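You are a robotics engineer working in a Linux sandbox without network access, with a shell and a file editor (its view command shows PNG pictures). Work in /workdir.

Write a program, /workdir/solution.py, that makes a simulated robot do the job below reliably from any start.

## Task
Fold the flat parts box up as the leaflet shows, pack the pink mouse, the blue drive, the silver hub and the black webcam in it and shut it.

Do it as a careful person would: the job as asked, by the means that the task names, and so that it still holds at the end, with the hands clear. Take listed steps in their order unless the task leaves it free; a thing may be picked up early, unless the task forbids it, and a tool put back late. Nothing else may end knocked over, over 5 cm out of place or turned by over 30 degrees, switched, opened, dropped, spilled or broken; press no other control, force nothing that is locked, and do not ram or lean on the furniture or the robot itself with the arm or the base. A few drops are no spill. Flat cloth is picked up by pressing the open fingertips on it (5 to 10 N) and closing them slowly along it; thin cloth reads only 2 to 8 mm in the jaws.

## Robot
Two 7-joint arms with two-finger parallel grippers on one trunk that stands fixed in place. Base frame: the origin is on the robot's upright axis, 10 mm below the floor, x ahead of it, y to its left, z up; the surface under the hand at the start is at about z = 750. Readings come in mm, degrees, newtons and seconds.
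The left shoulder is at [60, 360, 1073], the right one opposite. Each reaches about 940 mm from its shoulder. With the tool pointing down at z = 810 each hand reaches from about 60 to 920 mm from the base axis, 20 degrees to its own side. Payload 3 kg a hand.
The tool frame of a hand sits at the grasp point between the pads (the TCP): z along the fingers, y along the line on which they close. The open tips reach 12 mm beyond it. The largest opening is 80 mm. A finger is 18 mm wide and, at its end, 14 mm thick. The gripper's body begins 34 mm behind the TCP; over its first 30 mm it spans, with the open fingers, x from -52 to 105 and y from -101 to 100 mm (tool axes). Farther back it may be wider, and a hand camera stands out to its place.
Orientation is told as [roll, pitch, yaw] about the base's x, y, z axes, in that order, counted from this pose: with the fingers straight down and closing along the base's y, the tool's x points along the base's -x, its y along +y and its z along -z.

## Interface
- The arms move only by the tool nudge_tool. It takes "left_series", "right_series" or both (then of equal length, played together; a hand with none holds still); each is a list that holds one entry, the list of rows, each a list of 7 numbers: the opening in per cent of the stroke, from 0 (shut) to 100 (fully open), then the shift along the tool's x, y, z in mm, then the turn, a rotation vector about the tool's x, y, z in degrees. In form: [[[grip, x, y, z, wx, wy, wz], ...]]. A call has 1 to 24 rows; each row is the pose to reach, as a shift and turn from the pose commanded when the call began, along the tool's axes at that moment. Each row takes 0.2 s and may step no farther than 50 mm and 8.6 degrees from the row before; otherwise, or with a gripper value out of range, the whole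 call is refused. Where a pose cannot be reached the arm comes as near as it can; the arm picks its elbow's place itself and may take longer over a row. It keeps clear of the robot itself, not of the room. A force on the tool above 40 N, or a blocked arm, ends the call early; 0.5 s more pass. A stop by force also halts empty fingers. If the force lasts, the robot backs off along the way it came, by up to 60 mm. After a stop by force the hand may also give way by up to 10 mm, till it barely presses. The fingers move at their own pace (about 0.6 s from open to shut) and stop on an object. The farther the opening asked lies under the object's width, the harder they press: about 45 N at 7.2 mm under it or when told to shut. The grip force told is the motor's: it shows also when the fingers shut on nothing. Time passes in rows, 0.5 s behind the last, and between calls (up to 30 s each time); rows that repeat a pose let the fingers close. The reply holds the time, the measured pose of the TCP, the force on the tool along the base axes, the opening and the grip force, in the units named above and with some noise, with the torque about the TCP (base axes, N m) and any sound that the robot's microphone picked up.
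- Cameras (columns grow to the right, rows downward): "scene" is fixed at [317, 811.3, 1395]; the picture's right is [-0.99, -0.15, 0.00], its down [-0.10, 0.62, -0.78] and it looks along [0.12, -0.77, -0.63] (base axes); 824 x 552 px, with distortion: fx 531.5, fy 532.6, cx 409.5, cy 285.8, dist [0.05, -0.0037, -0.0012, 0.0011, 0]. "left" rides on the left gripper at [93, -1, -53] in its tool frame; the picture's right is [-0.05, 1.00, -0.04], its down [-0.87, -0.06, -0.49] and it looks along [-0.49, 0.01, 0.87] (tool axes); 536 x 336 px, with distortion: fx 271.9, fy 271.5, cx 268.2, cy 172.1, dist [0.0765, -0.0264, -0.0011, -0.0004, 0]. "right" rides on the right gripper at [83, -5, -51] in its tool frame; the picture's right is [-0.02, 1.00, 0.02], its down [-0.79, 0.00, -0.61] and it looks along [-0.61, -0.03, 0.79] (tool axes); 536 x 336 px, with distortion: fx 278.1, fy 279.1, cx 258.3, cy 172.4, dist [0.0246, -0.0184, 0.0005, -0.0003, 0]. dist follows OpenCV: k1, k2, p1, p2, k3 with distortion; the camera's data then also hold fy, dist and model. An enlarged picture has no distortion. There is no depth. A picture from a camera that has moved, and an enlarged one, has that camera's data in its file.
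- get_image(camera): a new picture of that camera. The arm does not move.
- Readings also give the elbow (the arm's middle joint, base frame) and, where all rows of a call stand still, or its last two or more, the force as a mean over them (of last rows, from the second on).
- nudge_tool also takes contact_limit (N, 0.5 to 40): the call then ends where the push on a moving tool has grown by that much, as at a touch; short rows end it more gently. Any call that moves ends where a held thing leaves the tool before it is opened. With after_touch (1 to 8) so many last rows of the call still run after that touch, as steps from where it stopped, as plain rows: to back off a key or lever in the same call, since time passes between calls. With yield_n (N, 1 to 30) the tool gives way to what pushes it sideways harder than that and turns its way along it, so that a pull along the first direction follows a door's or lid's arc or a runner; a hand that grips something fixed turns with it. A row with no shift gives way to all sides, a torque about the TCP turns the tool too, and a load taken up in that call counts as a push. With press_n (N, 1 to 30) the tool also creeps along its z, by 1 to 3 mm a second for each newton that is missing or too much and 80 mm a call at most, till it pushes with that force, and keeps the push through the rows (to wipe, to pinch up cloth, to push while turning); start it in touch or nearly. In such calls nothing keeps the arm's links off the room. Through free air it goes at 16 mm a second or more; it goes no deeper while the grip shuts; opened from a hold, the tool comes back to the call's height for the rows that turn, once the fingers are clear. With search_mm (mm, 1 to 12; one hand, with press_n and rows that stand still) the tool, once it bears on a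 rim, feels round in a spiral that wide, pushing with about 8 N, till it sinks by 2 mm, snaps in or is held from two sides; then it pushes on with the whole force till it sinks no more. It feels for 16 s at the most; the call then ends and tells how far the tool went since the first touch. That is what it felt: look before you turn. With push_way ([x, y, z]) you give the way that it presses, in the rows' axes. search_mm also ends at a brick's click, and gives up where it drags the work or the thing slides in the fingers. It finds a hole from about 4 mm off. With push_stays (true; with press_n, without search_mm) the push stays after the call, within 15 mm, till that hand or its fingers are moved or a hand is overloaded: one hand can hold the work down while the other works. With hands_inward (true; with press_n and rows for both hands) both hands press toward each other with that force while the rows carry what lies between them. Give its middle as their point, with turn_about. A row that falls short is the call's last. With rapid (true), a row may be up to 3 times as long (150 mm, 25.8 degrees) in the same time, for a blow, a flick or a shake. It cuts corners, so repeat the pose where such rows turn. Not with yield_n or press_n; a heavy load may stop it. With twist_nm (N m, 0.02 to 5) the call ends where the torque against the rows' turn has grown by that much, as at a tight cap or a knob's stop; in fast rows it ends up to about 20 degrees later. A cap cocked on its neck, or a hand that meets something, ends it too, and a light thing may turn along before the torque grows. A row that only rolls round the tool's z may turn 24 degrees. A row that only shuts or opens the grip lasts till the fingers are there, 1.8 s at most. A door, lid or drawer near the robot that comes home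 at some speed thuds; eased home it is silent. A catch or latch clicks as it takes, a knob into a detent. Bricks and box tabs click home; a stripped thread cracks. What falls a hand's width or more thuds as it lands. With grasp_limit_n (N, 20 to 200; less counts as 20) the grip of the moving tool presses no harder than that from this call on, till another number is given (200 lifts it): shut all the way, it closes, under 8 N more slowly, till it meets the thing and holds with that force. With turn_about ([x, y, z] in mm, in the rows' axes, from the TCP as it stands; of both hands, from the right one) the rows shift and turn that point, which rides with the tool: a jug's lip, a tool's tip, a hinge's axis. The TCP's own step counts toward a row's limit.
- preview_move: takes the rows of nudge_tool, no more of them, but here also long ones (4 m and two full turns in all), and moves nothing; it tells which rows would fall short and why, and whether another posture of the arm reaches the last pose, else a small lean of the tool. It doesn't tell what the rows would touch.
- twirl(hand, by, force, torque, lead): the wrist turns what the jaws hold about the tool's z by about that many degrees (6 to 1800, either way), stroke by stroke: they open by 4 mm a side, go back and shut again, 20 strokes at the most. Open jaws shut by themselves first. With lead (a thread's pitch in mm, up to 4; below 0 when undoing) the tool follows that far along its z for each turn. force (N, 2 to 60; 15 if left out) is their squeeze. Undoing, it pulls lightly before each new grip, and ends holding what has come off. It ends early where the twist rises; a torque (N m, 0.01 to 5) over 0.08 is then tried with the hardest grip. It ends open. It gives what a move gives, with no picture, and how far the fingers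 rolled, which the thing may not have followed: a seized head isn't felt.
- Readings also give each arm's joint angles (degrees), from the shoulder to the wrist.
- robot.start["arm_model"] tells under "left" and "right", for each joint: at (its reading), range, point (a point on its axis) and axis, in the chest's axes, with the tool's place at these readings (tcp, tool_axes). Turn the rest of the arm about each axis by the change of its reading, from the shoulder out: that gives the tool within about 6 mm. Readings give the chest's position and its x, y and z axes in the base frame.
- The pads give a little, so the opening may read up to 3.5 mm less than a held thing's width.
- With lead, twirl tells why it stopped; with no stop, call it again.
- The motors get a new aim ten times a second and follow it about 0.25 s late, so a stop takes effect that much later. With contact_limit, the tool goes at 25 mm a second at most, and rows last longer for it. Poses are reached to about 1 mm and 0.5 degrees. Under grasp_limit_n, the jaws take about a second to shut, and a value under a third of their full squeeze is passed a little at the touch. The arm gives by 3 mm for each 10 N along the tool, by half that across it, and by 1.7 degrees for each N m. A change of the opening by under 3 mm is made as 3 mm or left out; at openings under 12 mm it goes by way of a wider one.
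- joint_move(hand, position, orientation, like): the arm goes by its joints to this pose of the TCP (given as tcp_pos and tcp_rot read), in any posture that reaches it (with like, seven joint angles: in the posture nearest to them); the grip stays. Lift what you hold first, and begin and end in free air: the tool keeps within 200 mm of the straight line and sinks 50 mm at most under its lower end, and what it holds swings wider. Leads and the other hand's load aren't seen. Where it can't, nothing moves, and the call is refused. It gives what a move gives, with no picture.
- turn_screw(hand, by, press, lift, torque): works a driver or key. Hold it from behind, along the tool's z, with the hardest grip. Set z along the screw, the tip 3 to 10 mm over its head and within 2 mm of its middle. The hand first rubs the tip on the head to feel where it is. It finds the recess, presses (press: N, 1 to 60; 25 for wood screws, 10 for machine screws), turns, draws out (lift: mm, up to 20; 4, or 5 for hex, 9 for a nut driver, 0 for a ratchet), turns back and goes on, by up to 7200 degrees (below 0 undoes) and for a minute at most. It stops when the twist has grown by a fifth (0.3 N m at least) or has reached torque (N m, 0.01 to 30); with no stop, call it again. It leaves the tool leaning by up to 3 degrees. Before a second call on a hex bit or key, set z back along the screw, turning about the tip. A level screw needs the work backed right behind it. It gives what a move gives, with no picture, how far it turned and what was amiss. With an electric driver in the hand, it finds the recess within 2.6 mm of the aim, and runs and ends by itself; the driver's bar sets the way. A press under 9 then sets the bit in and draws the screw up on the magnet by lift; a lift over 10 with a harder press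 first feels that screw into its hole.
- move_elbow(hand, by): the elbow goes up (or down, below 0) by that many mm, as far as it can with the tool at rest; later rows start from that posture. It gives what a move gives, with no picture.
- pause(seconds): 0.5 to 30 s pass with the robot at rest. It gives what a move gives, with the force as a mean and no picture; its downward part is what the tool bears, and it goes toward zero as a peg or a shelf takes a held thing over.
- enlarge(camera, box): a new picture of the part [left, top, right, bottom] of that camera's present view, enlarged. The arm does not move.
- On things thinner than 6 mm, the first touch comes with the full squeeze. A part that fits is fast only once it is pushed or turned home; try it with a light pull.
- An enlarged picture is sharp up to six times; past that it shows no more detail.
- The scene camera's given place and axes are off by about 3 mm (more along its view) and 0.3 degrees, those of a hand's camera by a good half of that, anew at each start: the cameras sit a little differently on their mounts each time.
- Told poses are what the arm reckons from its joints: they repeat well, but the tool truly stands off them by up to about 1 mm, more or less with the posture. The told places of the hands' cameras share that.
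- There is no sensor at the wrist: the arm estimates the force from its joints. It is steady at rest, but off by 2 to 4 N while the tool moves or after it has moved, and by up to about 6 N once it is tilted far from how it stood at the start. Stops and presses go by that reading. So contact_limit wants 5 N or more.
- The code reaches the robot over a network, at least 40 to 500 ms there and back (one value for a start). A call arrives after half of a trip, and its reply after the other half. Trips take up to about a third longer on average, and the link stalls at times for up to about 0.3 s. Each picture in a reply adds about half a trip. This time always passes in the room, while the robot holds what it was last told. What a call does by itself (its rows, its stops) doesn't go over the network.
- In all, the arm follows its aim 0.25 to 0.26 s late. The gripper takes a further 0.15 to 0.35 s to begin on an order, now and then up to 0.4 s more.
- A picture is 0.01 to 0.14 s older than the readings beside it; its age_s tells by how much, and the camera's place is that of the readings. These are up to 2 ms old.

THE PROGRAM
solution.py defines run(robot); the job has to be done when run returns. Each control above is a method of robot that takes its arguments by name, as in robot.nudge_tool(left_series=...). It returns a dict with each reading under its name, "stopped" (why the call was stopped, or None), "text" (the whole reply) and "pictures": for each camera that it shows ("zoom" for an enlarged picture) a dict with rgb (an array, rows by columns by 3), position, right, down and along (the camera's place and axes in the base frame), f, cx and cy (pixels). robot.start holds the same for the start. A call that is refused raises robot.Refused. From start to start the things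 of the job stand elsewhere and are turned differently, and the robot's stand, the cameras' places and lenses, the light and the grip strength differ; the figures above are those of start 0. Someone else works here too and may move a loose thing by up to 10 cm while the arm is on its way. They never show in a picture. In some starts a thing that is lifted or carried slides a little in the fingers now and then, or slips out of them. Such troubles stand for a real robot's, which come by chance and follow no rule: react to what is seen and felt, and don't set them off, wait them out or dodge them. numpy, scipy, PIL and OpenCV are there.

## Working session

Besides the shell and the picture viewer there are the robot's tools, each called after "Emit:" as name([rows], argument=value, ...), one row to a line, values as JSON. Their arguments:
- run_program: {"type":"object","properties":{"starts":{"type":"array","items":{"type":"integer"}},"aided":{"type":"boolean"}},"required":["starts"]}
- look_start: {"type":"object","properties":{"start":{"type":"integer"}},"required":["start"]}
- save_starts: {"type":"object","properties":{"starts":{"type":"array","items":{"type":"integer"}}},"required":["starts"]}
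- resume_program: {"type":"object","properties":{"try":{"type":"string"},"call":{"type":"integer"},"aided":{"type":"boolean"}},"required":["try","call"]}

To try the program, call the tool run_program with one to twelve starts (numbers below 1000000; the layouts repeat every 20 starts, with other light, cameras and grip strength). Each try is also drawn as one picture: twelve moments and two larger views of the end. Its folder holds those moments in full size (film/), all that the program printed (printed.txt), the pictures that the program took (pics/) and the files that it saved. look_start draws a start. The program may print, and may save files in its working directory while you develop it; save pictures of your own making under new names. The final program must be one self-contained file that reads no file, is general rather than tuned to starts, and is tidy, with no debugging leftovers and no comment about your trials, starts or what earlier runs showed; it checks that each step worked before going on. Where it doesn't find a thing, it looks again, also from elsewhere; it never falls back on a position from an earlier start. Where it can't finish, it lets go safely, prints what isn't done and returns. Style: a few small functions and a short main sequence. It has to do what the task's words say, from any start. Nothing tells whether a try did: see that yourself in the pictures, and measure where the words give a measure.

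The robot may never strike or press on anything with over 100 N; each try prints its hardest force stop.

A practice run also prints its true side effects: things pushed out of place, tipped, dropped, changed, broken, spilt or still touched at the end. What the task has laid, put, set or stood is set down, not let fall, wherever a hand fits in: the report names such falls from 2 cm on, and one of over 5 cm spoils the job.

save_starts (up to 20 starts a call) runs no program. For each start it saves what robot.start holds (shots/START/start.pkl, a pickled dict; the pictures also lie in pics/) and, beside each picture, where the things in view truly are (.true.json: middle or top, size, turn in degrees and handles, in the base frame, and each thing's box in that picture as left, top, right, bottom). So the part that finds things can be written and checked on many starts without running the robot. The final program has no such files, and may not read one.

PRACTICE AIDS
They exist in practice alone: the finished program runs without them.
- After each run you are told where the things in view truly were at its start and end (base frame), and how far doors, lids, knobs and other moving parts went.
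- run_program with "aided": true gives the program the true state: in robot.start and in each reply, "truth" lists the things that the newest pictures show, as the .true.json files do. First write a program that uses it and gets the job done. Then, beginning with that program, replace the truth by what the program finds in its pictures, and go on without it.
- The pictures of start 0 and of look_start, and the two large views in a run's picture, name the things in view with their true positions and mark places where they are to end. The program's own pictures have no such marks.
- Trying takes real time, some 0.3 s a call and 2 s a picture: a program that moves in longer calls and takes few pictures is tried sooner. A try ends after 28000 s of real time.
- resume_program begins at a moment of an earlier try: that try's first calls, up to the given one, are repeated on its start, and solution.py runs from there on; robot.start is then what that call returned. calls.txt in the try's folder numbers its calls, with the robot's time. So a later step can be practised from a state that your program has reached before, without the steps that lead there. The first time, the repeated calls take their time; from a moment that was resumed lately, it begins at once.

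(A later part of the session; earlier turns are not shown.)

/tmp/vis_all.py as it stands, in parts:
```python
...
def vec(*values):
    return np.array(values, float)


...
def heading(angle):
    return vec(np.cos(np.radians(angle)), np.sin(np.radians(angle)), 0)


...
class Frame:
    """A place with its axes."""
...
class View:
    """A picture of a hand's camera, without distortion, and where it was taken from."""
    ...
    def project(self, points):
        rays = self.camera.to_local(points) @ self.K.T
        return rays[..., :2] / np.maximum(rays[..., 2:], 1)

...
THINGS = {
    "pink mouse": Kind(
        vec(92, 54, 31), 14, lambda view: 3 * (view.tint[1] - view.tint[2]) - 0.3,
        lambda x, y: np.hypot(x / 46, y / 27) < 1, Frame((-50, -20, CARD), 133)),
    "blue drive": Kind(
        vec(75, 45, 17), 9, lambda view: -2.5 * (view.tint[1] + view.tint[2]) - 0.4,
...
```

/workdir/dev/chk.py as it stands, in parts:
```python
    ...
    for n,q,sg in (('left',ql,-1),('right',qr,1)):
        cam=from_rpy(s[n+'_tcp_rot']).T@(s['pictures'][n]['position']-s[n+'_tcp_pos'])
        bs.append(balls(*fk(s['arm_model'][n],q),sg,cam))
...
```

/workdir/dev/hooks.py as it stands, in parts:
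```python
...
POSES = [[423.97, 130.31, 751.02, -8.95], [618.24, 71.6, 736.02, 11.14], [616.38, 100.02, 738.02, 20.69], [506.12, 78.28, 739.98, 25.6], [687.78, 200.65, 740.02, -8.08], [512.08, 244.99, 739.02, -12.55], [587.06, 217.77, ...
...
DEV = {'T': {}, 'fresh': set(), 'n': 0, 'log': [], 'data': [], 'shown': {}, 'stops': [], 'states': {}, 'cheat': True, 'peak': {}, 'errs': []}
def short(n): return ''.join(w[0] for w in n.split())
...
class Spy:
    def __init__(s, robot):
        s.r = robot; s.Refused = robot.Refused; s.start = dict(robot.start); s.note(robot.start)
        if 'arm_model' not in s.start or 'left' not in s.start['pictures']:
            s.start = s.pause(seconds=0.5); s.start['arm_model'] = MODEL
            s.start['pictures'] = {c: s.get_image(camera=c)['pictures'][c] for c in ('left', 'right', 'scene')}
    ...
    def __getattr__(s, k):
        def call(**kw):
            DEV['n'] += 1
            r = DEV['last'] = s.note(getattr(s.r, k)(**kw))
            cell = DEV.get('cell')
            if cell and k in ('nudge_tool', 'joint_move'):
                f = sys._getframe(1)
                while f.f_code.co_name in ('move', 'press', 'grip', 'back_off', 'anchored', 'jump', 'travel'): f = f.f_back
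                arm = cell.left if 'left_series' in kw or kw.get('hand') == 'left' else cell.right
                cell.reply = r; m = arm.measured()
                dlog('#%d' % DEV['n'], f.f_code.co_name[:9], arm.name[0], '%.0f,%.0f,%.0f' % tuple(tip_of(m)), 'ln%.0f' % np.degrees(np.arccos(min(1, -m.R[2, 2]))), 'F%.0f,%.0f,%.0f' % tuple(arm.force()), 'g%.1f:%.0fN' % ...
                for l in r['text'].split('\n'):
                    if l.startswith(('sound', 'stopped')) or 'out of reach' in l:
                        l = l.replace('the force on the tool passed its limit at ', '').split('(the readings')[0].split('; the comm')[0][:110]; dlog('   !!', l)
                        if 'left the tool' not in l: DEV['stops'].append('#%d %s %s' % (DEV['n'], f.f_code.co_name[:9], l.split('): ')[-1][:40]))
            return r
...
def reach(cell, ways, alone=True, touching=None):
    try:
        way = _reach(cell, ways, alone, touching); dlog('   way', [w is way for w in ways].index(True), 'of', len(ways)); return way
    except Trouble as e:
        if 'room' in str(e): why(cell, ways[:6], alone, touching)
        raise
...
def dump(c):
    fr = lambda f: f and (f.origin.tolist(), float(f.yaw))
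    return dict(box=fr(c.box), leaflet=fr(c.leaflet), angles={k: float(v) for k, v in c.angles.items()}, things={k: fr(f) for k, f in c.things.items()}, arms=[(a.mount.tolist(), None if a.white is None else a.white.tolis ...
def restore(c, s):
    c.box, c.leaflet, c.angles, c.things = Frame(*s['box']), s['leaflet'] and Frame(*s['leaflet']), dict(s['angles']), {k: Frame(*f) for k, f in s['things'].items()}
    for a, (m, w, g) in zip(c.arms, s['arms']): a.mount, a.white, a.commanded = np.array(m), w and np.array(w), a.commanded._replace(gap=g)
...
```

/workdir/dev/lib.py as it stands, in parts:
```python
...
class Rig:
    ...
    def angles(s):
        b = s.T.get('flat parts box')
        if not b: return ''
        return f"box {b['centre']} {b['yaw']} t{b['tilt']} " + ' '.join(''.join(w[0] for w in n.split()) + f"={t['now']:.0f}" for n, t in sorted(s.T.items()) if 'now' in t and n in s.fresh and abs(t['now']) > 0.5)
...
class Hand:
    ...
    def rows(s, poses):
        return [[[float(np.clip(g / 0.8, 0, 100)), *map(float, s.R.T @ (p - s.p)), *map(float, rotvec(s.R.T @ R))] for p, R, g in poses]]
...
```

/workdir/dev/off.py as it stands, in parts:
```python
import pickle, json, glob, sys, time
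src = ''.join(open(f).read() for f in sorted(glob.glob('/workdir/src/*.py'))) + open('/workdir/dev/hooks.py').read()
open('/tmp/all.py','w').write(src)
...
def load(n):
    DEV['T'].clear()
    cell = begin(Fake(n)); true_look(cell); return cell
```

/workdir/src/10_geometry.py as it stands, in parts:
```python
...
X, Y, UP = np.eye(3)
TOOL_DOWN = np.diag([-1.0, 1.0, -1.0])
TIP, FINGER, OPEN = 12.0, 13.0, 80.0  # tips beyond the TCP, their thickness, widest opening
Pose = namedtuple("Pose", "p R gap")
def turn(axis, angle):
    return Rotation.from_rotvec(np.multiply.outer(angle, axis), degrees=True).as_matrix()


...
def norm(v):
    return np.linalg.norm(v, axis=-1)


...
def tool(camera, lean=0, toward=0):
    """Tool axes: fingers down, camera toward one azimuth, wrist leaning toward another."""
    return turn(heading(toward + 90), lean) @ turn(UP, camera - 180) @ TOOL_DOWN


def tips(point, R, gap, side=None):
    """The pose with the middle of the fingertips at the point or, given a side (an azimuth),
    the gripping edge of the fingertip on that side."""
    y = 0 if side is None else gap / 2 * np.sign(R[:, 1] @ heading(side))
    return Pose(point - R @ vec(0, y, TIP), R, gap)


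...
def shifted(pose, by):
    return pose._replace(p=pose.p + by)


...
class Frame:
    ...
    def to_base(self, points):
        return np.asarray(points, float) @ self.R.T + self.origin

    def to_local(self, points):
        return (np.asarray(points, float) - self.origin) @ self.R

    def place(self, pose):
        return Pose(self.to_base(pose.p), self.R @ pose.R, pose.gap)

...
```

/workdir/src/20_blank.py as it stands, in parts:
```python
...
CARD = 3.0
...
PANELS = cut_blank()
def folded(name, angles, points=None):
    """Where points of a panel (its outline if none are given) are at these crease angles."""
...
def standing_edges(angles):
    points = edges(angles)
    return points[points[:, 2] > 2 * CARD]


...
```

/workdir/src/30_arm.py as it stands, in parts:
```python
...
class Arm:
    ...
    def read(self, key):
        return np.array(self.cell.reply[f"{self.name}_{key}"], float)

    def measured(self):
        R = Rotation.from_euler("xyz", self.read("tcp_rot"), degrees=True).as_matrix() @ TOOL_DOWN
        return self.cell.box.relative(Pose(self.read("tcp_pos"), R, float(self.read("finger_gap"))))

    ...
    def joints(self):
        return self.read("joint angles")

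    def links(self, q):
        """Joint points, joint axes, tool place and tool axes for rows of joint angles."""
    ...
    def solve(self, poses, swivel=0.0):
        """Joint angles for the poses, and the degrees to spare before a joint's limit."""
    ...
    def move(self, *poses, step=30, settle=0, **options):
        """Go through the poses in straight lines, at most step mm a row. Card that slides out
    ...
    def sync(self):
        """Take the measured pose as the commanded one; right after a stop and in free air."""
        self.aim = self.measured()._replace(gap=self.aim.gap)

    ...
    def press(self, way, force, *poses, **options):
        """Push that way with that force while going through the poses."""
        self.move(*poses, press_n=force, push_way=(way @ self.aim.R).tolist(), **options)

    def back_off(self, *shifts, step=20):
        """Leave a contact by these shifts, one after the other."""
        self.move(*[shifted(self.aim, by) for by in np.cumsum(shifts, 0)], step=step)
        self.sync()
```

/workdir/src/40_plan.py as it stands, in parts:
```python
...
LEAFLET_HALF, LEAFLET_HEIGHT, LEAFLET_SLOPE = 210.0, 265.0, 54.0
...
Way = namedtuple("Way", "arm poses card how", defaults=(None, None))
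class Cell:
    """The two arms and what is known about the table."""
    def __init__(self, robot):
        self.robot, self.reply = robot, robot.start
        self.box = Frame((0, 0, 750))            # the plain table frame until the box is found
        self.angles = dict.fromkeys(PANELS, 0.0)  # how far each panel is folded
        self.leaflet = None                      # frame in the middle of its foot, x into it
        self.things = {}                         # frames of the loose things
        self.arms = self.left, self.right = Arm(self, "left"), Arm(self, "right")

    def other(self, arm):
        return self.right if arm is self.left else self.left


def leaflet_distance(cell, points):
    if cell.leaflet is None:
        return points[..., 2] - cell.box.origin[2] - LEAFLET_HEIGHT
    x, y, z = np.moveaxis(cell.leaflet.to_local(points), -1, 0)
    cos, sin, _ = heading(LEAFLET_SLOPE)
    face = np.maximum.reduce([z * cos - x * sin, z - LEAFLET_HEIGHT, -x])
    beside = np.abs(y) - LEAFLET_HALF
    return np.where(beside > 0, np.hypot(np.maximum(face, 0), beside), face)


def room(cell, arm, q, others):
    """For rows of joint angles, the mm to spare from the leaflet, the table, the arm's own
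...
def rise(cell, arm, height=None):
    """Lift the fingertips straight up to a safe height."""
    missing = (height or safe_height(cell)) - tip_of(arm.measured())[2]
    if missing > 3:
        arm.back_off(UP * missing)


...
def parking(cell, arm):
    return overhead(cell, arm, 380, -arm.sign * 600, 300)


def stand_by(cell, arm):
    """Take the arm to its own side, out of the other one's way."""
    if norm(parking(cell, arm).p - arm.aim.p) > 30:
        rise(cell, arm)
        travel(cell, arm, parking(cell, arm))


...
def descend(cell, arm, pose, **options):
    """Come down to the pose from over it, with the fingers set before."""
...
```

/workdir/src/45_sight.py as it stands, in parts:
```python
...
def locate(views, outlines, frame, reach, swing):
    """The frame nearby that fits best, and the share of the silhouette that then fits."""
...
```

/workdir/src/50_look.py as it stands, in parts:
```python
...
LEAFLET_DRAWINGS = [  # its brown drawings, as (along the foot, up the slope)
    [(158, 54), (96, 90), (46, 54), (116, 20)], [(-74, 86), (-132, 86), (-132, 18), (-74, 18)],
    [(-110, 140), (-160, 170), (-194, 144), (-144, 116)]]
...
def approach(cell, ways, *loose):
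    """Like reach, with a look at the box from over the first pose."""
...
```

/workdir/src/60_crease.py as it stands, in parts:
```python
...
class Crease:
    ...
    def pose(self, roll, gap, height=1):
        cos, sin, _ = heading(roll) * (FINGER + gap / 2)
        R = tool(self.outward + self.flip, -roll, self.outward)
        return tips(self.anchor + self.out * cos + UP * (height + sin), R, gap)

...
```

Emit:
run_program(starts=[10,11], aided=true)

```text
start 10: the program ran to its end; ended at 3 s after 2 calls; force stops 0; side effects: none; picture: runs/093_start10/film.png
truly, at the start (base frame, mm): flat parts box middle [521.0, 248.0, 749.0], turned 30.0 degrees; pink mouse middle [505.0, -234.0, 763.0], turned -170.0 degrees; flat parts box inside top [520.0, 249.0, 751.0], turned 30.0 degrees; blue drive middle [659.0, -190.0, 756.0], turned -14.0 degrees; silver hub middle [554.0, -19.0, 757.0], turned 27.0 degrees; black webcam middle [678.0, 35.0, 762.0], turned -118.0 degrees; flat parts box right side middle [628.0, 311.0, 749.0], turned to 0.0 degrees (shut 90.0, open 0.0); flat parts box front wall middle [574.0, 158.0, 749.0], turned to -0.0 degrees (shut 90.0, open 0.0); flat parts box right front ear middle [682.0, 219.0, 749.0], turned to -0.0 degrees (shut 90.0, open 0.0); flat parts box wall top middle [587.0, 136.0, 749.0], turned to -0.0 degrees (shut 90.0, open 0.0); flat parts box inner wall middle [600.0, 114.0, 749.0], turned to 0.0 degrees (shut 90.0, open 0.0); flat parts box back wall middle [468.0, 338.0, 749.0], turned to -0.0 degrees (shut 90.0, open 0.0); flat parts box right back ear middle [575.0, 400.0, 749.0], turned to 0.0 degrees (shut 90.0, open 0.0); flat parts box left side middle [414.0, 185.0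, 749.0], turned to 0.0 degrees (shut 90.0, open 0.0); flat parts box left front ear middle [468.0, 93.0, 749.0], turned to -0.0 degrees (shut 90.0, open 0.0); flat parts box left back ear middle [362.0, 274.0, 749.0], turned to 0.0 degrees (shut 90.0, open 0.0)
truly, at the end (base frame, mm): flat parts box middle [521.0, 248.0, 749.0], turned 30.0 degrees; pink mouse middle [505.0, -234.0, 763.0], turned -170.0 degrees; flat parts box inside top [520.0, 249.0, 751.0], turned 30.0 degrees; blue drive middle [659.0, -190.0, 756.0], turned -14.0 degrees; silver hub middle [554.0, -19.0, 757.0], turned 27.0 degrees; black webcam middle [678.0, 35.0, 762.0], turned -118.0 degrees; flat parts box right side middle [628.0, 311.0, 749.0], turned to 0.0 degrees (shut 90.0, open 0.0); flat parts box front wall middle [574.0, 158.0, 749.0], turned to -0.0 degrees (shut 90.0, open 0.0); flat parts box right front ear middle [682.0, 219.0, 749.0], turned to -0.0 degrees (shut 90.0, open 0.0); flat parts box wall top middle [587.0, 136.0, 749.0], turned to -0.0 degrees (shut 90.0, open 0.0); flat parts box inner wall middle [600.0, 114.0, 749.0], turned to 0.0 degrees (shut 90.0, open 0.0); flat parts box back wall middle [468.0, 338.0, 749.0], turned to -0.0 degrees (shut 90.0, open 0.0); flat parts box right back ear middle [575.0, 400.0, 749.0], turned to 0.0 degrees (shut 90.0, open 0.0); flat parts box left side middle [414.0, 185.0, 749.0], turned to 0.0 degrees (shut 90.0, open 0.0); flat parts box left front ear middle [468.0, 93.0, 749.0], turned to -0.0 degrees (shut 90.0, open 0.0); flat parts box left back ear middle [362.0, 274.0, 749.0], turned to 0.0 degrees (shut 90.0, open 0.0)
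truly, parts that move: flat parts box right side turns from 90 (shut) to 0 (open) degrees: 0 at the start, 0 to 0 on the way, 0 at the end; flat parts box front wall turns from 90 (shut) to 0 (open) degrees: -0 at the start, -0 to -0 on the way, -0 at the end; flat parts box right front ear turns from 90 (shut) to 0 (open) degrees: -0 at the start, -0 to -0 on the way, -0 at the end; flat parts box wall top turns from 90 (shut) to 0 (open) degrees: -0 at the start, -0 to -0 on the way, -0 at the end; flat parts box inner wall turns from 90 (shut) to 0 (open) degrees: 0 at the start, 0 to 0 on the way, 0 at the end; flat parts box back wall turns from 90 (shut) to 0 (open) degrees: -0 at the start, -0 to -0 on the way, -0 at the end; flat parts box right back ear turns from 90 (shut) to 0 (open) degrees: 0 at the start, 0 to 0 on the way, 0 at the end; flat parts box left side turns from 90 (shut) to 0 (open) degrees: 0 at the start, 0 to 0 on the way, 0 at the end
@0 survey  FAIL no hand finds room
@2 end
[-521.  -247.8    2.5] -30.6 0

start 11: the program ran to its end; ended at 4 s after 2 calls; force stops 0; side effects: none; picture: runs/093_start11/film.png
truly, at the start (base frame, mm): flat parts box middle [573.0, 190.0, 733.0], turned 10.0 degrees; pink mouse middle [528.0, -128.0, 747.0], turned -86.0 degrees; flat parts box inside top [573.0, 192.0, 735.0], turned 10.0 degrees; blue drive middle [747.0, -191.0, 740.0], turned -134.0 degrees; silver hub middle [471.0, -184.0, 741.0], turned 165.0 degrees; black webcam middle [502.0, -36.0, 744.0], turned -43.0 degrees; flat parts box left back ear middle [433.0, 271.0, 733.0], turned to 0.0 degrees (shut 90.0, open 0.0); flat parts box left side middle [451.0, 169.0, 733.0], turned to 0.0 degrees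 (shut 90.0, open 0.0); flat parts box back wall middle [555.0, 293.0, 733.0], turned to -0.0 degrees (shut 90.0, open 0.0); flat parts box left lid wing middle [425.0, 373.0, 733.0], turned to 0.0 degrees (shut 90.0, open 0.0); flat parts box left front ear middle [469.0, 63.0, 733.0], turned to -0.0 degrees (shut 90.0, open 0.0); flat parts box lid middle [538.0, 390.0, 733.0], turned to 0.0 degrees (shut 90.0, open 0.0); flat parts box front wall middle [591.0, 87.0, 733.0], turned to -0.0 degrees (shut 90.0, open 0.0); flat parts box wall top middle [595.0, 62.0, 733.0], turned to -0.0 degrees (shut 90.0, open 0.0); flat parts box inner wall middle [600.0, 37.0, 733.0], turned to 0.0 degrees (shut 90.0, open 0.0); flat parts box right back ear middle [677.0, 314.0, 733.0], turned to 0.0 degrees (shut 90.0, open 0.0)
truly, at the end (base frame, mm): flat parts box middle [573.0, 190.0, 733.0], turned 10.0 degrees; pink mouse middle [528.0, -128.0, 747.0], turned -86.0 degrees; flat parts box inside top [573.0, 192.0, 735.0], turned 10.0 degrees; blue drive middle [747.0, -191.0, 740.0], turned -134.0 degrees; silver hub middle [471.0, -184.0, 741.0], turned 165.0 degrees; black webcam middle [502.0, -36.0, 744.0], turned -43.0 degrees; flat parts box left back ear middle [433.0, 271.0, 733.0], turned to 0.0 degrees (shut 90.0, open 0.0); flat parts box left side middle [451.0, 169.0, 733.0], turned to 0.0 degrees (shut 90.0, open 0.0); flat parts box back wall middle [555.0, 293.0, 733.0], turned to -0.0 degrees (shut 90.0, open 0.0); flat parts box left lid wing middle [425.0, 373.0, 733.0], turned to 0.0 degrees (shut 90.0, open 0.0); flat parts box left front ear middle [469.0, 63.0, 733.0], turned to -0.0 degrees (shut 90.0, open 0.0); flat parts box lid middle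 [538.0, 390.0, 733.0], turned to 0.0 degrees (shut 90.0, open 0.0); flat parts box front wall middle [591.0, 87.0, 733.0], turned to -0.0 degrees (shut 90.0, open 0.0); flat parts box wall top middle [595.0, 62.0, 733.0], turned to -0.0 degrees (shut 90.0, open 0.0); flat parts box right back ear middle [677.0, 314.0, 733.0], turned to 0.0 degrees (shut 90.0, open 0.0); flat parts box right side middle [695.0, 212.0, 733.0], turned to 0.0 degrees (shut 90.0, open 0.0)
truly, parts that move: flat parts box left back ear turns from 90 (shut) to 0 (open) degrees: 0 at the start, 0 to 0 on the way, 0 at the end; flat parts box left side turns from 90 (shut) to 0 (open) degrees: 0 at the start, 0 to 0 on the way, 0 at the end; flat parts box back wall turns from 90 (shut) to 0 (open) degrees: -0 at the start, -0 to -0 on the way, -0 at the end; flat parts box left lid wing turns from 90 (shut) to 0 (open) degrees: 0 at the start, 0 to 0 on the way, 0 at the end; flat parts box left front ear turns from 90 (shut) to 0 (open) degrees: -0 at the start, -0 to -0 on the way, -0 at the end; flat parts box lid turns from 90 (shut) to 0 (open) degrees: 0 at the start, 0 to 0 on the way, 0 at the end; flat parts box front wall turns from 90 (shut) to 0 (open) degrees: -0 at the start, -0 to -0 on the way, -0 at the end; flat parts box wall top turns from 90 (shut) to 0 (open) degrees: -0 at the start, -0 to -0 on the way, -0 at the end
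@0 survey  FAIL no hand finds room
@2 end
[-572.9 -190.    18.5] -10.1 0
```

```bash
cd /workdir && python3 - <<'E'
p='/workdir/src/40_plan.py'; s=open(p).read()
s=s.replace('''    if cell.leaflet is None:
        return points[..., 2] - cell.box.origin[2] - LEAFLET_HEIGHT
''','')
s=s.replace('''        self.box = Frame((0, 0, 750))            # the plain table frame until the box is found
''','''        self.box = Frame((0, 0, 745))             # the plain table frame until the box is found
''').replace('''        self.leaflet = None                      # frame in the middle of its foot, x into it
        self.things = {}                         # frames''','''        self.leaflet = Frame((1e4, 0, 0))         # the middle of its foot, with x pointing into it
        self.things = {}                          # frames''').replace("380, -arm.sign * 600, 300","440, -arm.sign * 520, 280")
open(p,'w').write(s)
E
cat > dev/vis.py <<'E'
import pickle, glob, time, sys, json
src=''.join(open(f).read() for f in sorted(glob.glob('/workdir/src/*.py')))+open('/workdir/dev/hooks.py').read()
open('/tmp/vis_all.py','w').write(src); exec(compile(src,'/tmp/vis_all.py','exec'))
View.__init__=_view_init
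class PicRobot:
    def __init__(s,start): s.start=start
    def get_image(s,camera): return {'pictures':{camera:s.pic}}
def start_of(n): return pickle.load(open(f'/workdir/shots/{n%20}/start.pkl','rb'))
_S0=start_of(0)
def view_of(d):
    """Cell and view of one saved picture."""
    cell=DEV['cell']=Cell(PicRobot(_S0)); cell.reply=d['reply']; restore(cell,d['state']); arm=getattr(cell,d['arm'])
    for a in cell.arms: a.sync()
    cell.robot.pic=pic=dict(d['pic'],rgb=cv2.imdecode(d['pic']['rgb'],1)); v=View(arm); v.rgb=cv2.undistort(pic['rgb'],v.K,np.float32(pic['dist'])); DEV['T']=d['T']
    return cell,v
def data(pattern):
    for f in sorted(glob.glob(f'/workdir/runs/{pattern}/data.pkl')):
        for d in pickle.load(open(f,'rb'))[0]: yield f.split('/')[-2].replace('_start','/'),d
def show(items,cols=3,name='m',scale=1):
    ims=[]
    for v,pts,*txt in items:
        im=np.clip(v.rgb[...,::-1]*1.4,0,255).astype(np.uint8).copy(); im[v.seen==0]//=2
        for u in v.project(pts):
            if np.abs(u).max()<2000: cv2.circle(im,tuple(np.int32(np.round(u))),1,(0,0,255),-1)
        if txt: cv2.putText(im,txt[0],(4,22),0,.7,(255,0,0),2)
        ims.append(cv2.resize(im,None,fx=scale,fy=scale,interpolation=cv2.INTER_AREA))
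    while len(ims)%cols: ims.append(ims[0]*0)
    cv2.imwrite(f'/workdir/pics/{name}.png',np.vstack([np.hstack(ims[i:i+cols]) for i in range(0,len(ims),cols)]))
E
cat > /tmp/t5.py <<'E'
exec(open('/workdir/dev/vis.py').read())
out=[]
for n in range(20):
    T={}
    for c in ('scene','left','right'):
        d=json.load(open(f'shots/{n}/pics/000_{c}.true.json'))
        for t in (d if isinstance(d,list) else d.get('things',d)): T[t['name']]=t
    if n<10: T.update(pickle.load(open(f'/workdir/runs/092_start{n}/data.pkl','rb'))[1])
    x,y,z,a=POSES[n]; z-=1.5; S=start_of(n); cell=Cell(PicRobot(S)); cell.box=Frame((x,y,z),a); l=T.get('box leaflet')
    if l: cell.leaflet=Frame(vec(*l['centre'][:2], z) - 101 * heading(l['yaw'] + 90), l['yaw'] + 90); q=9
    else:
        V=[]
        for c,arm in (('scene',cell.left),('left',cell.left),('right',cell.right)):
            cell.robot.pic=S['pictures'][c]; arm.white=None; v=View(arm); v.card; v.off_card; V.append(v)
        cos, sin, _ = heading(LEAFLET_SLOPE); D=[vec(*[(up * cos, y, up * sin) for y, up in c]) for c in LEAFLET_DRAWINGS]
        cell.leaflet,q=locate(V,D,Frame((780,100,z)),260,40)
    cell.things={k:Frame((*T[k]['centre'][:2],z), T[k]['yaw'] + 90 * (T[k]['size'][1] > T[k]['size'][0])) for k in THINGS}
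    print(n,'box %.0f %.0f %.0f'%(x,y,a),'leaf',cell.leaflet.origin[:2].round(),'%.0f q%.1f'%(cell.leaflet.yaw,q)); out.append(dump(cell))
pickle.dump(out,open('/workdir/dev/layouts.pkl','wb'))
E
python3 /tmp/t5.py 2>&1 | grep -v Warn | paste - -
```

```text
0 box 424 130 -9 leaf [658.  72.] -18 q9.0	1 box 618 72 11 leaf [783. 145.] -2 q9.0
2 box 616 100 21 leaf [832. 123.] -5 q9.0	3 box 506 78 26 leaf [763. -42.] -16 q9.0
4 box 688 201 -8 leaf [901. 250.] -23 q9.0	5 box 512 245 -13 leaf [835.  16.] -10 q0.8
6 box 587 218 -11 leaf [789.  59.] -15 q9.0	7 box 435 172 6 leaf [694. 177.] 4 q9.0
8 box 523 68 -2 leaf [718.  83.] -4 q9.0	9 box 434 261 21 leaf [675. 149.] 8 q9.0
10 box 521 248 31 leaf [817. 173.] 8 q0.7	11 box 573 190 10 leaf [776. 213.] 10 q0.6
12 box 391 219 3 leaf [662. 274.] 14 q0.6	13 box 526 209 -0 leaf [760. 243.] 2 q9.0
14 box 458 160 -8 leaf [671. 232.] 5 q9.0	15 box 583 200 56 leaf [798. 186.] 4 q0.7
16 box 560 222 36 leaf [766. 205.] 11 q9.0	17 box 518 16 -23 leaf [758. -72.] -9 q9.0
18 box 489 289 3 leaf [707. 151.] 11 q0.7	19 box 489 233 -5 leaf [729. 302.] -2 q0.7
```

```bash
cd /workdir && cat > src/70_pack.py <<'E'
# ---------------------------------------------------------------- packing

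GRIP_HEIGHT, CARRY_HEIGHT = 4.0, 70.0


def ways_to_pack(cell, name):
    """Ways to take the thing by its long sides and carry it low to its place in the box."""
    kind, thing = THINGS[name], cell.things[name]
    start, yaw = cell.box.to_local(thing.origin), thing.yaw - cell.box.yaw
    least = (kind.place.yaw - yaw + 90) % 180 - 90
    for off, slack, swing, arm, camera in product(
            (0, 14, -14), (22, 13), (least, least - 180 * np.sign(least)), cell.arms[::-1], (0, 180)):
        grip = tips(vec(off, 0, GRIP_HEIGHT), tool(camera), kind.size[1])
        stages = [Frame((*(start + t * (kind.place.origin - start))[:2], CARRY_HEIGHT), yaw + t * swing)
                  for t in np.linspace(0, 1, 7)]
        poses = [stage.place(grip) for stage in stages]
        first = shifted(poses[0], -UP * CARRY_HEIGHT)._replace(gap=grip.gap + slack)
        yield Way(arm, [first, *poses], how=(off, slack, swing, camera))


def pack(cell, name):
    way = reach(cell, list(ways_to_pack(cell, name)), touching=name)
    arm, (grip, *carried), *_ = way
    descend(cell, arm, grip)
    arm.grip(0, grasp_limit_n=25)
    arm.move(*[pose._replace(gap=0) for pose in carried])
    arm.move(shifted(arm.aim, UP * (CARD + 0.5 - CARRY_HEIGHT)), step=5)
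    arm.grip(arm.measured().gap + 6)
    cell.things[name] = Frame(cell.box.to_base(THINGS[name].place.origin), cell.box.yaw + THINGS[name].place.yaw)
    rise(cell, arm)


E
cat > src/80_shut.py <<'E'
# ---------------------------------------------------------------- shutting

def behind_lid(wall, lid, y=215):
    """The pose of the left hand that pushes the lid at these crease angles."""
    R = tool(90, 20, 90)
    return tips(folded("lid", {"back wall": wall, "lid": lid}, [(0, y, -9)])[0] + 8 * R[:, 2], R, 70)


def before_box(y, z, lean=22):
    return tips(vec(0, y, z), tool(-90, lean, -90), OPEN)


def before_flap(lid, flap):
    """The pose of the right hand that holds the flap's edge at these crease angles."""
    _, y, z = folded("flap", {"back wall": 90, "lid": lid, "flap": flap}, [(0, 315.5, 0)])[0]
    return before_box(y - 3, z - 14)


def swing_lid_over(cell):
    """The right hand holds the box down while the left one pushes the lid half shut."""
    left, right = cell.arms
    approach(cell, [Way(right, [before_box(-71, 52, 30)])], "back wall", "lid", "flap")
    descend(cell, right, before_box(-71, 52, 30))
    right.press(-UP, 18, settle=8, push_stays=True)
    rest = cell.angles["back wall"], cell.angles["lid"]
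    stages = [(*rest, 268), (50, 3, 268), (70, 6, 270), (89, 12, 270), (90, 30, 270), (90, 40, 249),
              (90, 48, 232), (90, 56, 215)]
    poses = [behind_lid(*stage) for stage in stages if sum(stage[:2]) >= sum(rest)]
    poses.insert(0, shifted(poses[0], 40 * Y))
    reach(cell, [Way(left, poses, [standing_edges({})])], alone=False)
    descend(cell, left, poses[0])
    left.move(*poses[:-2], step=12)
    right.back_off(10 * UP, -40 * Y)
    left.move(*poses[-2:], step=8)


def tuck_flap(cell):
    """The right hand guides the flap in behind the front wall while the left one shuts the lid."""
    left, right = cell.arms
    first = before_flap(56, cell.angles["flap"])
    right.move(shifted(first, -30 * Y), first, step=15)
    right.move(*[before_flap(56, flap) for flap in (80, 95, 110)], step=5)
    for lid in (60, 64, 68):
        right.move(before_flap(min(lid, 66), 108), step=5)
        left.move(behind_lid(90, lid), step=5)
    right.move(before_box(-76, 56), step=8)
    left.move(*[behind_lid(90, lid) for lid in (72, 76, 82)], step=4)
    right.back_off(-40 * Y)
    left.move(behind_lid(90, 88), step=4)
    left.press(-UP, 15, settle=9)
    cell.angles = dict.fromkeys(PANELS, 90.0)
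    rise(cell, left, 200)


def shut(cell):
    swing_lid_over(cell)
    tuck_flap(cell)
    for arm in cell.arms:
        stand_by(cell, arm)


E
cat >> dev/hooks.py <<'E'
ALL = [(survey,), (crease_panel, 'right side', (0, 30, -30), 130), (place_blank,), (fold_left_side,), (fold_ears, 'front'), (fold_ears, 'back'), (close_front_wall,), (raise_back_wall,), (lay_lid_down,),
       (crease_panel, 'right wing', (215,), 165), (crease_panel, 'left wing', (215,), 165), (crease_panel, 'flap', (0,), 114), (raise_back_wall,), *[(pack, n) for n in THINGS], (shut,)]
E
cat > dev/fake.py <<'E'
exec(open('/workdir/dev/vis.py').read())
LAY=pickle.load(open('/workdir/dev/layouts.pkl','rb'))
class Fake:
    class Refused(Exception): pass
    def __init__(s,n,rows=True):
        s.start=start_of(n); s.r={k:v for k,v in s.start.items() if k not in('pictures','truth')}; s.cell=c=Cell(s); restore(c,LAY[n]); s.rows=rows; s.worst=(99,'')
        DEV['cell']=c; c.reply=s.r
        for a in c.arms: p=parking(c,a); s.put(a,c.box.place(p),a.solve([p])[0][0]); a.sync()
    def put(s,a,pose,q,text=''):
        n=a.name; s.r.update({n+'_tcp_pos':pose.p,n+'_tcp_rot':Rotation.from_matrix(pose.R@TOOL_DOWN).as_euler('xyz',degrees=True),n+'_finger_gap':max(pose.gap,8),n+'_joint angles':q,n+'_grip_force':10,n+'_contact_force':(0,0,10),'stopped':None,'text':text}); return s.r
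    def joint_move(s,hand,position,orientation,like):
        a=getattr(s.cell,hand); return s.put(a,Pose(vec(*position),Rotation.from_euler('xyz',orientation,degrees=True).as_matrix()@TOOL_DOWN,a.commanded.gap),vec(*like))
    def nudge_tool(s,left_series=None,right_series=None,**kw):
        a=s.cell.left if left_series else s.cell.right; rows=vec(*(left_series or right_series)[0]); p0,R0,_=s.cell.box.place(a.measured()); q=a.joints()[None]; low,high=a.model['range'].T; Q=[]; bad=''
        for r in rows[::-1][::2][::-1]:
            p,R=p0+R0@r[1:4],R0@turn(r[4:],1)
            for _ in range(6):
                pts,ax,at,now=a.links(q); e=np.hstack([(p-at)/300,np.cross(now,R[None],axis=1).sum(2)/2])[0]
                if norm(e)<.004: break
                J=np.dstack([np.cross(ax,at-pts)/300,ax])[:,0].T*((q[0]>low)&(q[0]<high)|(_==0)); q=np.clip(q+np.degrees(J.T@np.linalg.solve(J@J.T+1e-3*np.eye(6),e)),low,high)
            if norm(e)>.02: bad='out of reach'
            Q.append(q[0])
        m=room(s.cell,a,vec(*Q),s.cell.other(a).joints()).min()
        if m<s.worst[0]:
            f=sys._getframe(1)
            while f.f_code.co_name in ('move','press','grip','back_off','anchored'): f=f.f_back
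            s.worst=(m,f.f_code.co_name)
        return s.put(a,Pose(p,R,r[0]*.8),q[0],bad)
def look(cell,arm,*loose): return True
def dry(F,todo,verbose=False):
    c=F.cell; out=[]
    for step,*a in todo:
        F.worst=(99,''); DEV['log']=[]; name=short(step.__name__.replace('_',' '))+''.join(':'+short(x) for x in a[:1])
        try: step(c,*a)
        except Trouble as e:
            tb=[f.name for f in traceback.extract_tb(e.__traceback__)]; out.append(f"{name}/{[t for t in tb if t not in('reach','approach','travel','check','move','stand_by')][-1][:7]}!{str(e).split()[-1]}")
            if verbose: print(out[-1],*[l for l in DEV['log'] if 'why' in l][:verbose],sep='\n')
            for arm in c.arms: p=parking(c,arm); F.put(arm,c.box.place(p),arm.solve([p])[0][0]); arm.sync()
            c.angles.update(AFTER.get(name,{}))
        else:
            if F.worst[0]<-8: out.append(f"{name}/{F.worst[1][:7]}{F.worst[0]:.0f}")
    return out
AFTER={'cp:rs':{'right side':70},'fls':{'left side':90,'left front ear':-35,'left back ear':-35},'fe:f':{'left front ear':90,'right front ear':90},'fe:b':{'left back ear':90,'right back ear':90},'cfw':{'front wall':90,'wall top':90,'inner wall':90,'right side':90},'rbw':{'back wall':29},'lld':{'back wall':0},'cp:rw':{'right wing':90},'cp:lw':{'left wing':90},'cp:f':{'flap':60}}
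E
cat > /tmp/t6.py <<'E'
exec(open('/workdir/dev/fake.py').read())
def one(a):
    x,y,yaw=a; F=Fake(5); c=F.cell; c.box=Frame((x,y,740),yaw); c.leaflet=Frame(c.box.to_base((240,0,0)),yaw); c.things={}; c.angles['right side']=70
    return a,dry(F,ALL[3:13]+ALL[-1:])
if __name__=='__main__':
    F=Fake(5); t=time.time(); print(dry(F,ALL[1:],3),time.time()-t)
E
OMP_NUM_THREADS=1 python3 /tmp/t6.py
```

```text
['cfw/roll_fr-15'] 14.736232042312622
```

```bash
cd /workdir && cat > /tmp/t6.py <<'E'
exec(open('/workdir/dev/fake.py').read())
def one(a):
    x,y,yaw=a; F=Fake(5); c=F.cell; c.box=Frame((x,y,740),yaw); c.leaflet=Frame(c.box.to_base((240,0,0)),yaw); c.things={}; c.angles['right side']=70
    return a,dry(F,ALL[3:12]+ALL[12:13]+ALL[-1:])
import multiprocessing as mp
for a,o in mp.get_context('fork').Pool(2).imap(one,product((410,520,640),(100,180,260),(-20,-5,10))): print(*a,*dict.fromkeys(o))
E
time OMP_NUM_THREADS=1 python3 /tmp/t6.py
```

```text
410 100 -20 fls/lift_le!room fe:b/sweep_e!room cfw/roll_fr-15 cp:f/crease_!way
410 100 -5 fe:b/sweep_e!room cfw/roll_fr-15 cp:lw/crease_!room cp:f/crease_!way
410 100 10 fe:b/sweep_e!room cfw/roll_fr!room cp:rw/crease_!room cp:lw/crease_!room cp:f/crease_!way s/tuck_fl-30
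410 180 -20 fls/lift_le!room fe:b/sweep_e!room cfw/roll_fr-15 cp:f/crease_!way
410 180 -5 fls/lift_le!room fe:b/sweep_e!room cfw/roll_fr-15 cp:lw/crease_!room cp:f/crease_!way
410 180 10 fe:b/sweep_e!room cfw/roll_fr!room cp:rw/crease_!room cp:lw/crease_!room cp:f/crease_!room s/tuck_fl-21
410 260 -20 fls/lift_le!room fe:b/sweep_e!room cfw/roll_fr-15
410 260 -5 fls/lift_le!room fe:b/sweep_e!room cfw/roll_fr-15 cp:lw/crease_!room cp:f/crease_!way
410 260 10 fls/lift_le!room fe:b/sweep_e!room cfw/roll_fr!room cp:rw/crease_!room cp:lw/crease_!room cp:f/crease_!room
520 100 -20 cfw/roll_fr-15
520 100 -5 cfw/roll_fr-15
520 100 10 cfw/roll_fr-15
520 180 -20 cfw/roll_fr-15
520 180 -5 cfw/roll_fr-15
520 180 10 cfw/roll_fr-15
520 260 -20 cfw/roll_fr-15
520 260 -5 cfw/roll_fr-15
520 260 10 fe:f/sweep_e!room cfw/roll_fr-15 cp:f/crease_!way
640 100 -20 fls/lift_le!room cfw/roll_fr-15
640 100 -5 fls/rise-13 cfw/roll_fr-15
640 100 10 fe:f/sweep_e!room cfw/tip_tra!room
640 180 -20 fls/lift_le!room cfw/roll_fr-15
640 180 -5 fls/rise-55 fe:f/sweep_e!room cfw/roll_fr-15
640 180 10 fe:f/sweep_e!room cfw/roll_fr-15
640 260 -20 fls/lift_le!room fe:f/sweep_e!room cfw/roll_fr!reach
640 260 -5 fls/lift_le!room fe:f/sweep_e!room cfw/roll_fr!reach
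640 260 10 fls/lift_le!room fe:f/sweep_e!room cfw/roll_fr!room lld/lay_lid!room s/swing_l!room
real	1m24.599s
user	2m34.651s
sys	0m3.133s
```

```bash
cd /workdir && cat > /tmp/t7.py <<'E'
exec(open('/workdir/dev/fake.py').read())
for x,y,yaw in eval(sys.argv[1]):
    F=Fake(5); c=F.cell; c.box=Frame((x,y,740),yaw); c.leaflet=Frame(c.box.to_base((220,0,0)),yaw); c.things={}; c.angles['right side']=70
    print(x,y,yaw,dry(F,ALL[3:13]+ALL[-1:],int(sys.argv[2])))
E
OMP_NUM_THREADS=1 python3 /tmp/t7.py "[(440,180,8),(640,160,-12)]" 3
```

```text
fe:b/sweep_e!room
  why l j4@0:-8 rm@4:44 ot@21:3 cd@2:23 | j4@0:-7 rm@4:45 ot@21:3 cd@2:23 | j4@0:-7 rm@4:40 ot@21:3 cd@2:23 dq32 th99
  why l j4@0:-8 rm@4:45 ot@21:-50 cd@6:23 | j4@0:-7 rm@0:45 ot@21:-50 cd@6:23 | j4@0:-7 rm@4:42 ot@21:-50 cd@6:23 dq32 th99
  why l j4@0:-8 rm@4:45 ot@21:-50 cd@6:23 | j4@0:-7 rm@0:45 ot@21:-50 cd@6:23 | j4@0:-7 rm@4:42 ot@21:-50 cd@6:23 dq32 th99
cfw/roll_fr!room
  why r j7@5:38 rm@12:135 ot@12:-16 cd@12:24 | j7@5:9 rm@12:135 ot@12:-16 cd@12:24 | j4@1:38 rm@12:135 ot@12:-16 cd@12:24 dq19 th99
  why r j4@1:39 rm@10:180 ot@12:-16 cd@12:29 | j4@1:40 rm@10:180 ot@12:-16 cd@12:29 | j4@1:38 rm@10:180 ot@12:-16 cd@12:29 dq19 th99
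cp:rw/crease_!room
  why l j6@3:-1 rm@2:38 ot@2:38 cd@2:85 | j6@3:-1 rm@2:38 ot@2:38 cd@2:85 | j6@3:-2 rm@2:38 ot@2:38 cd@2:85 dq49 th99
  why l j6@3:-1 rm@2:38 ot@2:38 cd@2:31 | j6@3:-1 rm@2:38 ot@2:38 cd@2:31 | j6@3:-2 rm@2:38 ot@2:38 cd@2:31 dq49 th99
cp:lw/crease_!room
  why l j4@1:-10 rm@2:31 ot@2:31 cd@2:31 | j4@1:-10 rm@2:32 ot@2:32 cd@2:31 | j4@1:-10 rm@2:27 ot@2:27 cd@2:31 dq52 th99
  why l j4@1:-10 rm@2:31 ot@2:31 cd@3:50 | j4@1:-10 rm@2:32 ot@2:32 cd@3:50 | j4@1:-10 rm@2:27 ot@2:27 cd@3:50 dq52 th99
cp:f/crease_!way
440 180 8 ['fe:b/sweep_e!room', 'cfw/roll_fr!room', 'cp:rw/crease_!room', 'cp:lw/crease_!room', 'cp:f/crease_!way', 's/tuck_fl-11']
fls/lift_le!room
  why r j4@9:31 rm@7:129 ot@1:-62 cd@9:99 | j4@9:31 rm@2:110 ot@1:-62 cd@9:99 | j4@9:31 rm@7:129 ot@1:-62 cd@9:99 dq39 th99
  why r j4@9:3 rm@7:92 ot@1:-71 cd@9:99 | j4@9:2 rm@1:91 ot@1:-71 cd@9:99 | j4@9:2 rm@7:92 ot@1:-71 cd@9:99 dq34 th99
  why r j7@9:-2 rm@7:129 ot@1:-62 cd@9:99 | j7@9:-8 rm@2:110 ot@1:-62 cd@9:99 | j7@9:5 rm@7:129 ot@1:-62 cd@9:99 dq39 th99
640 160 -12 ['fls/lift_le!room', 'cfw/roll_fr-15']
```

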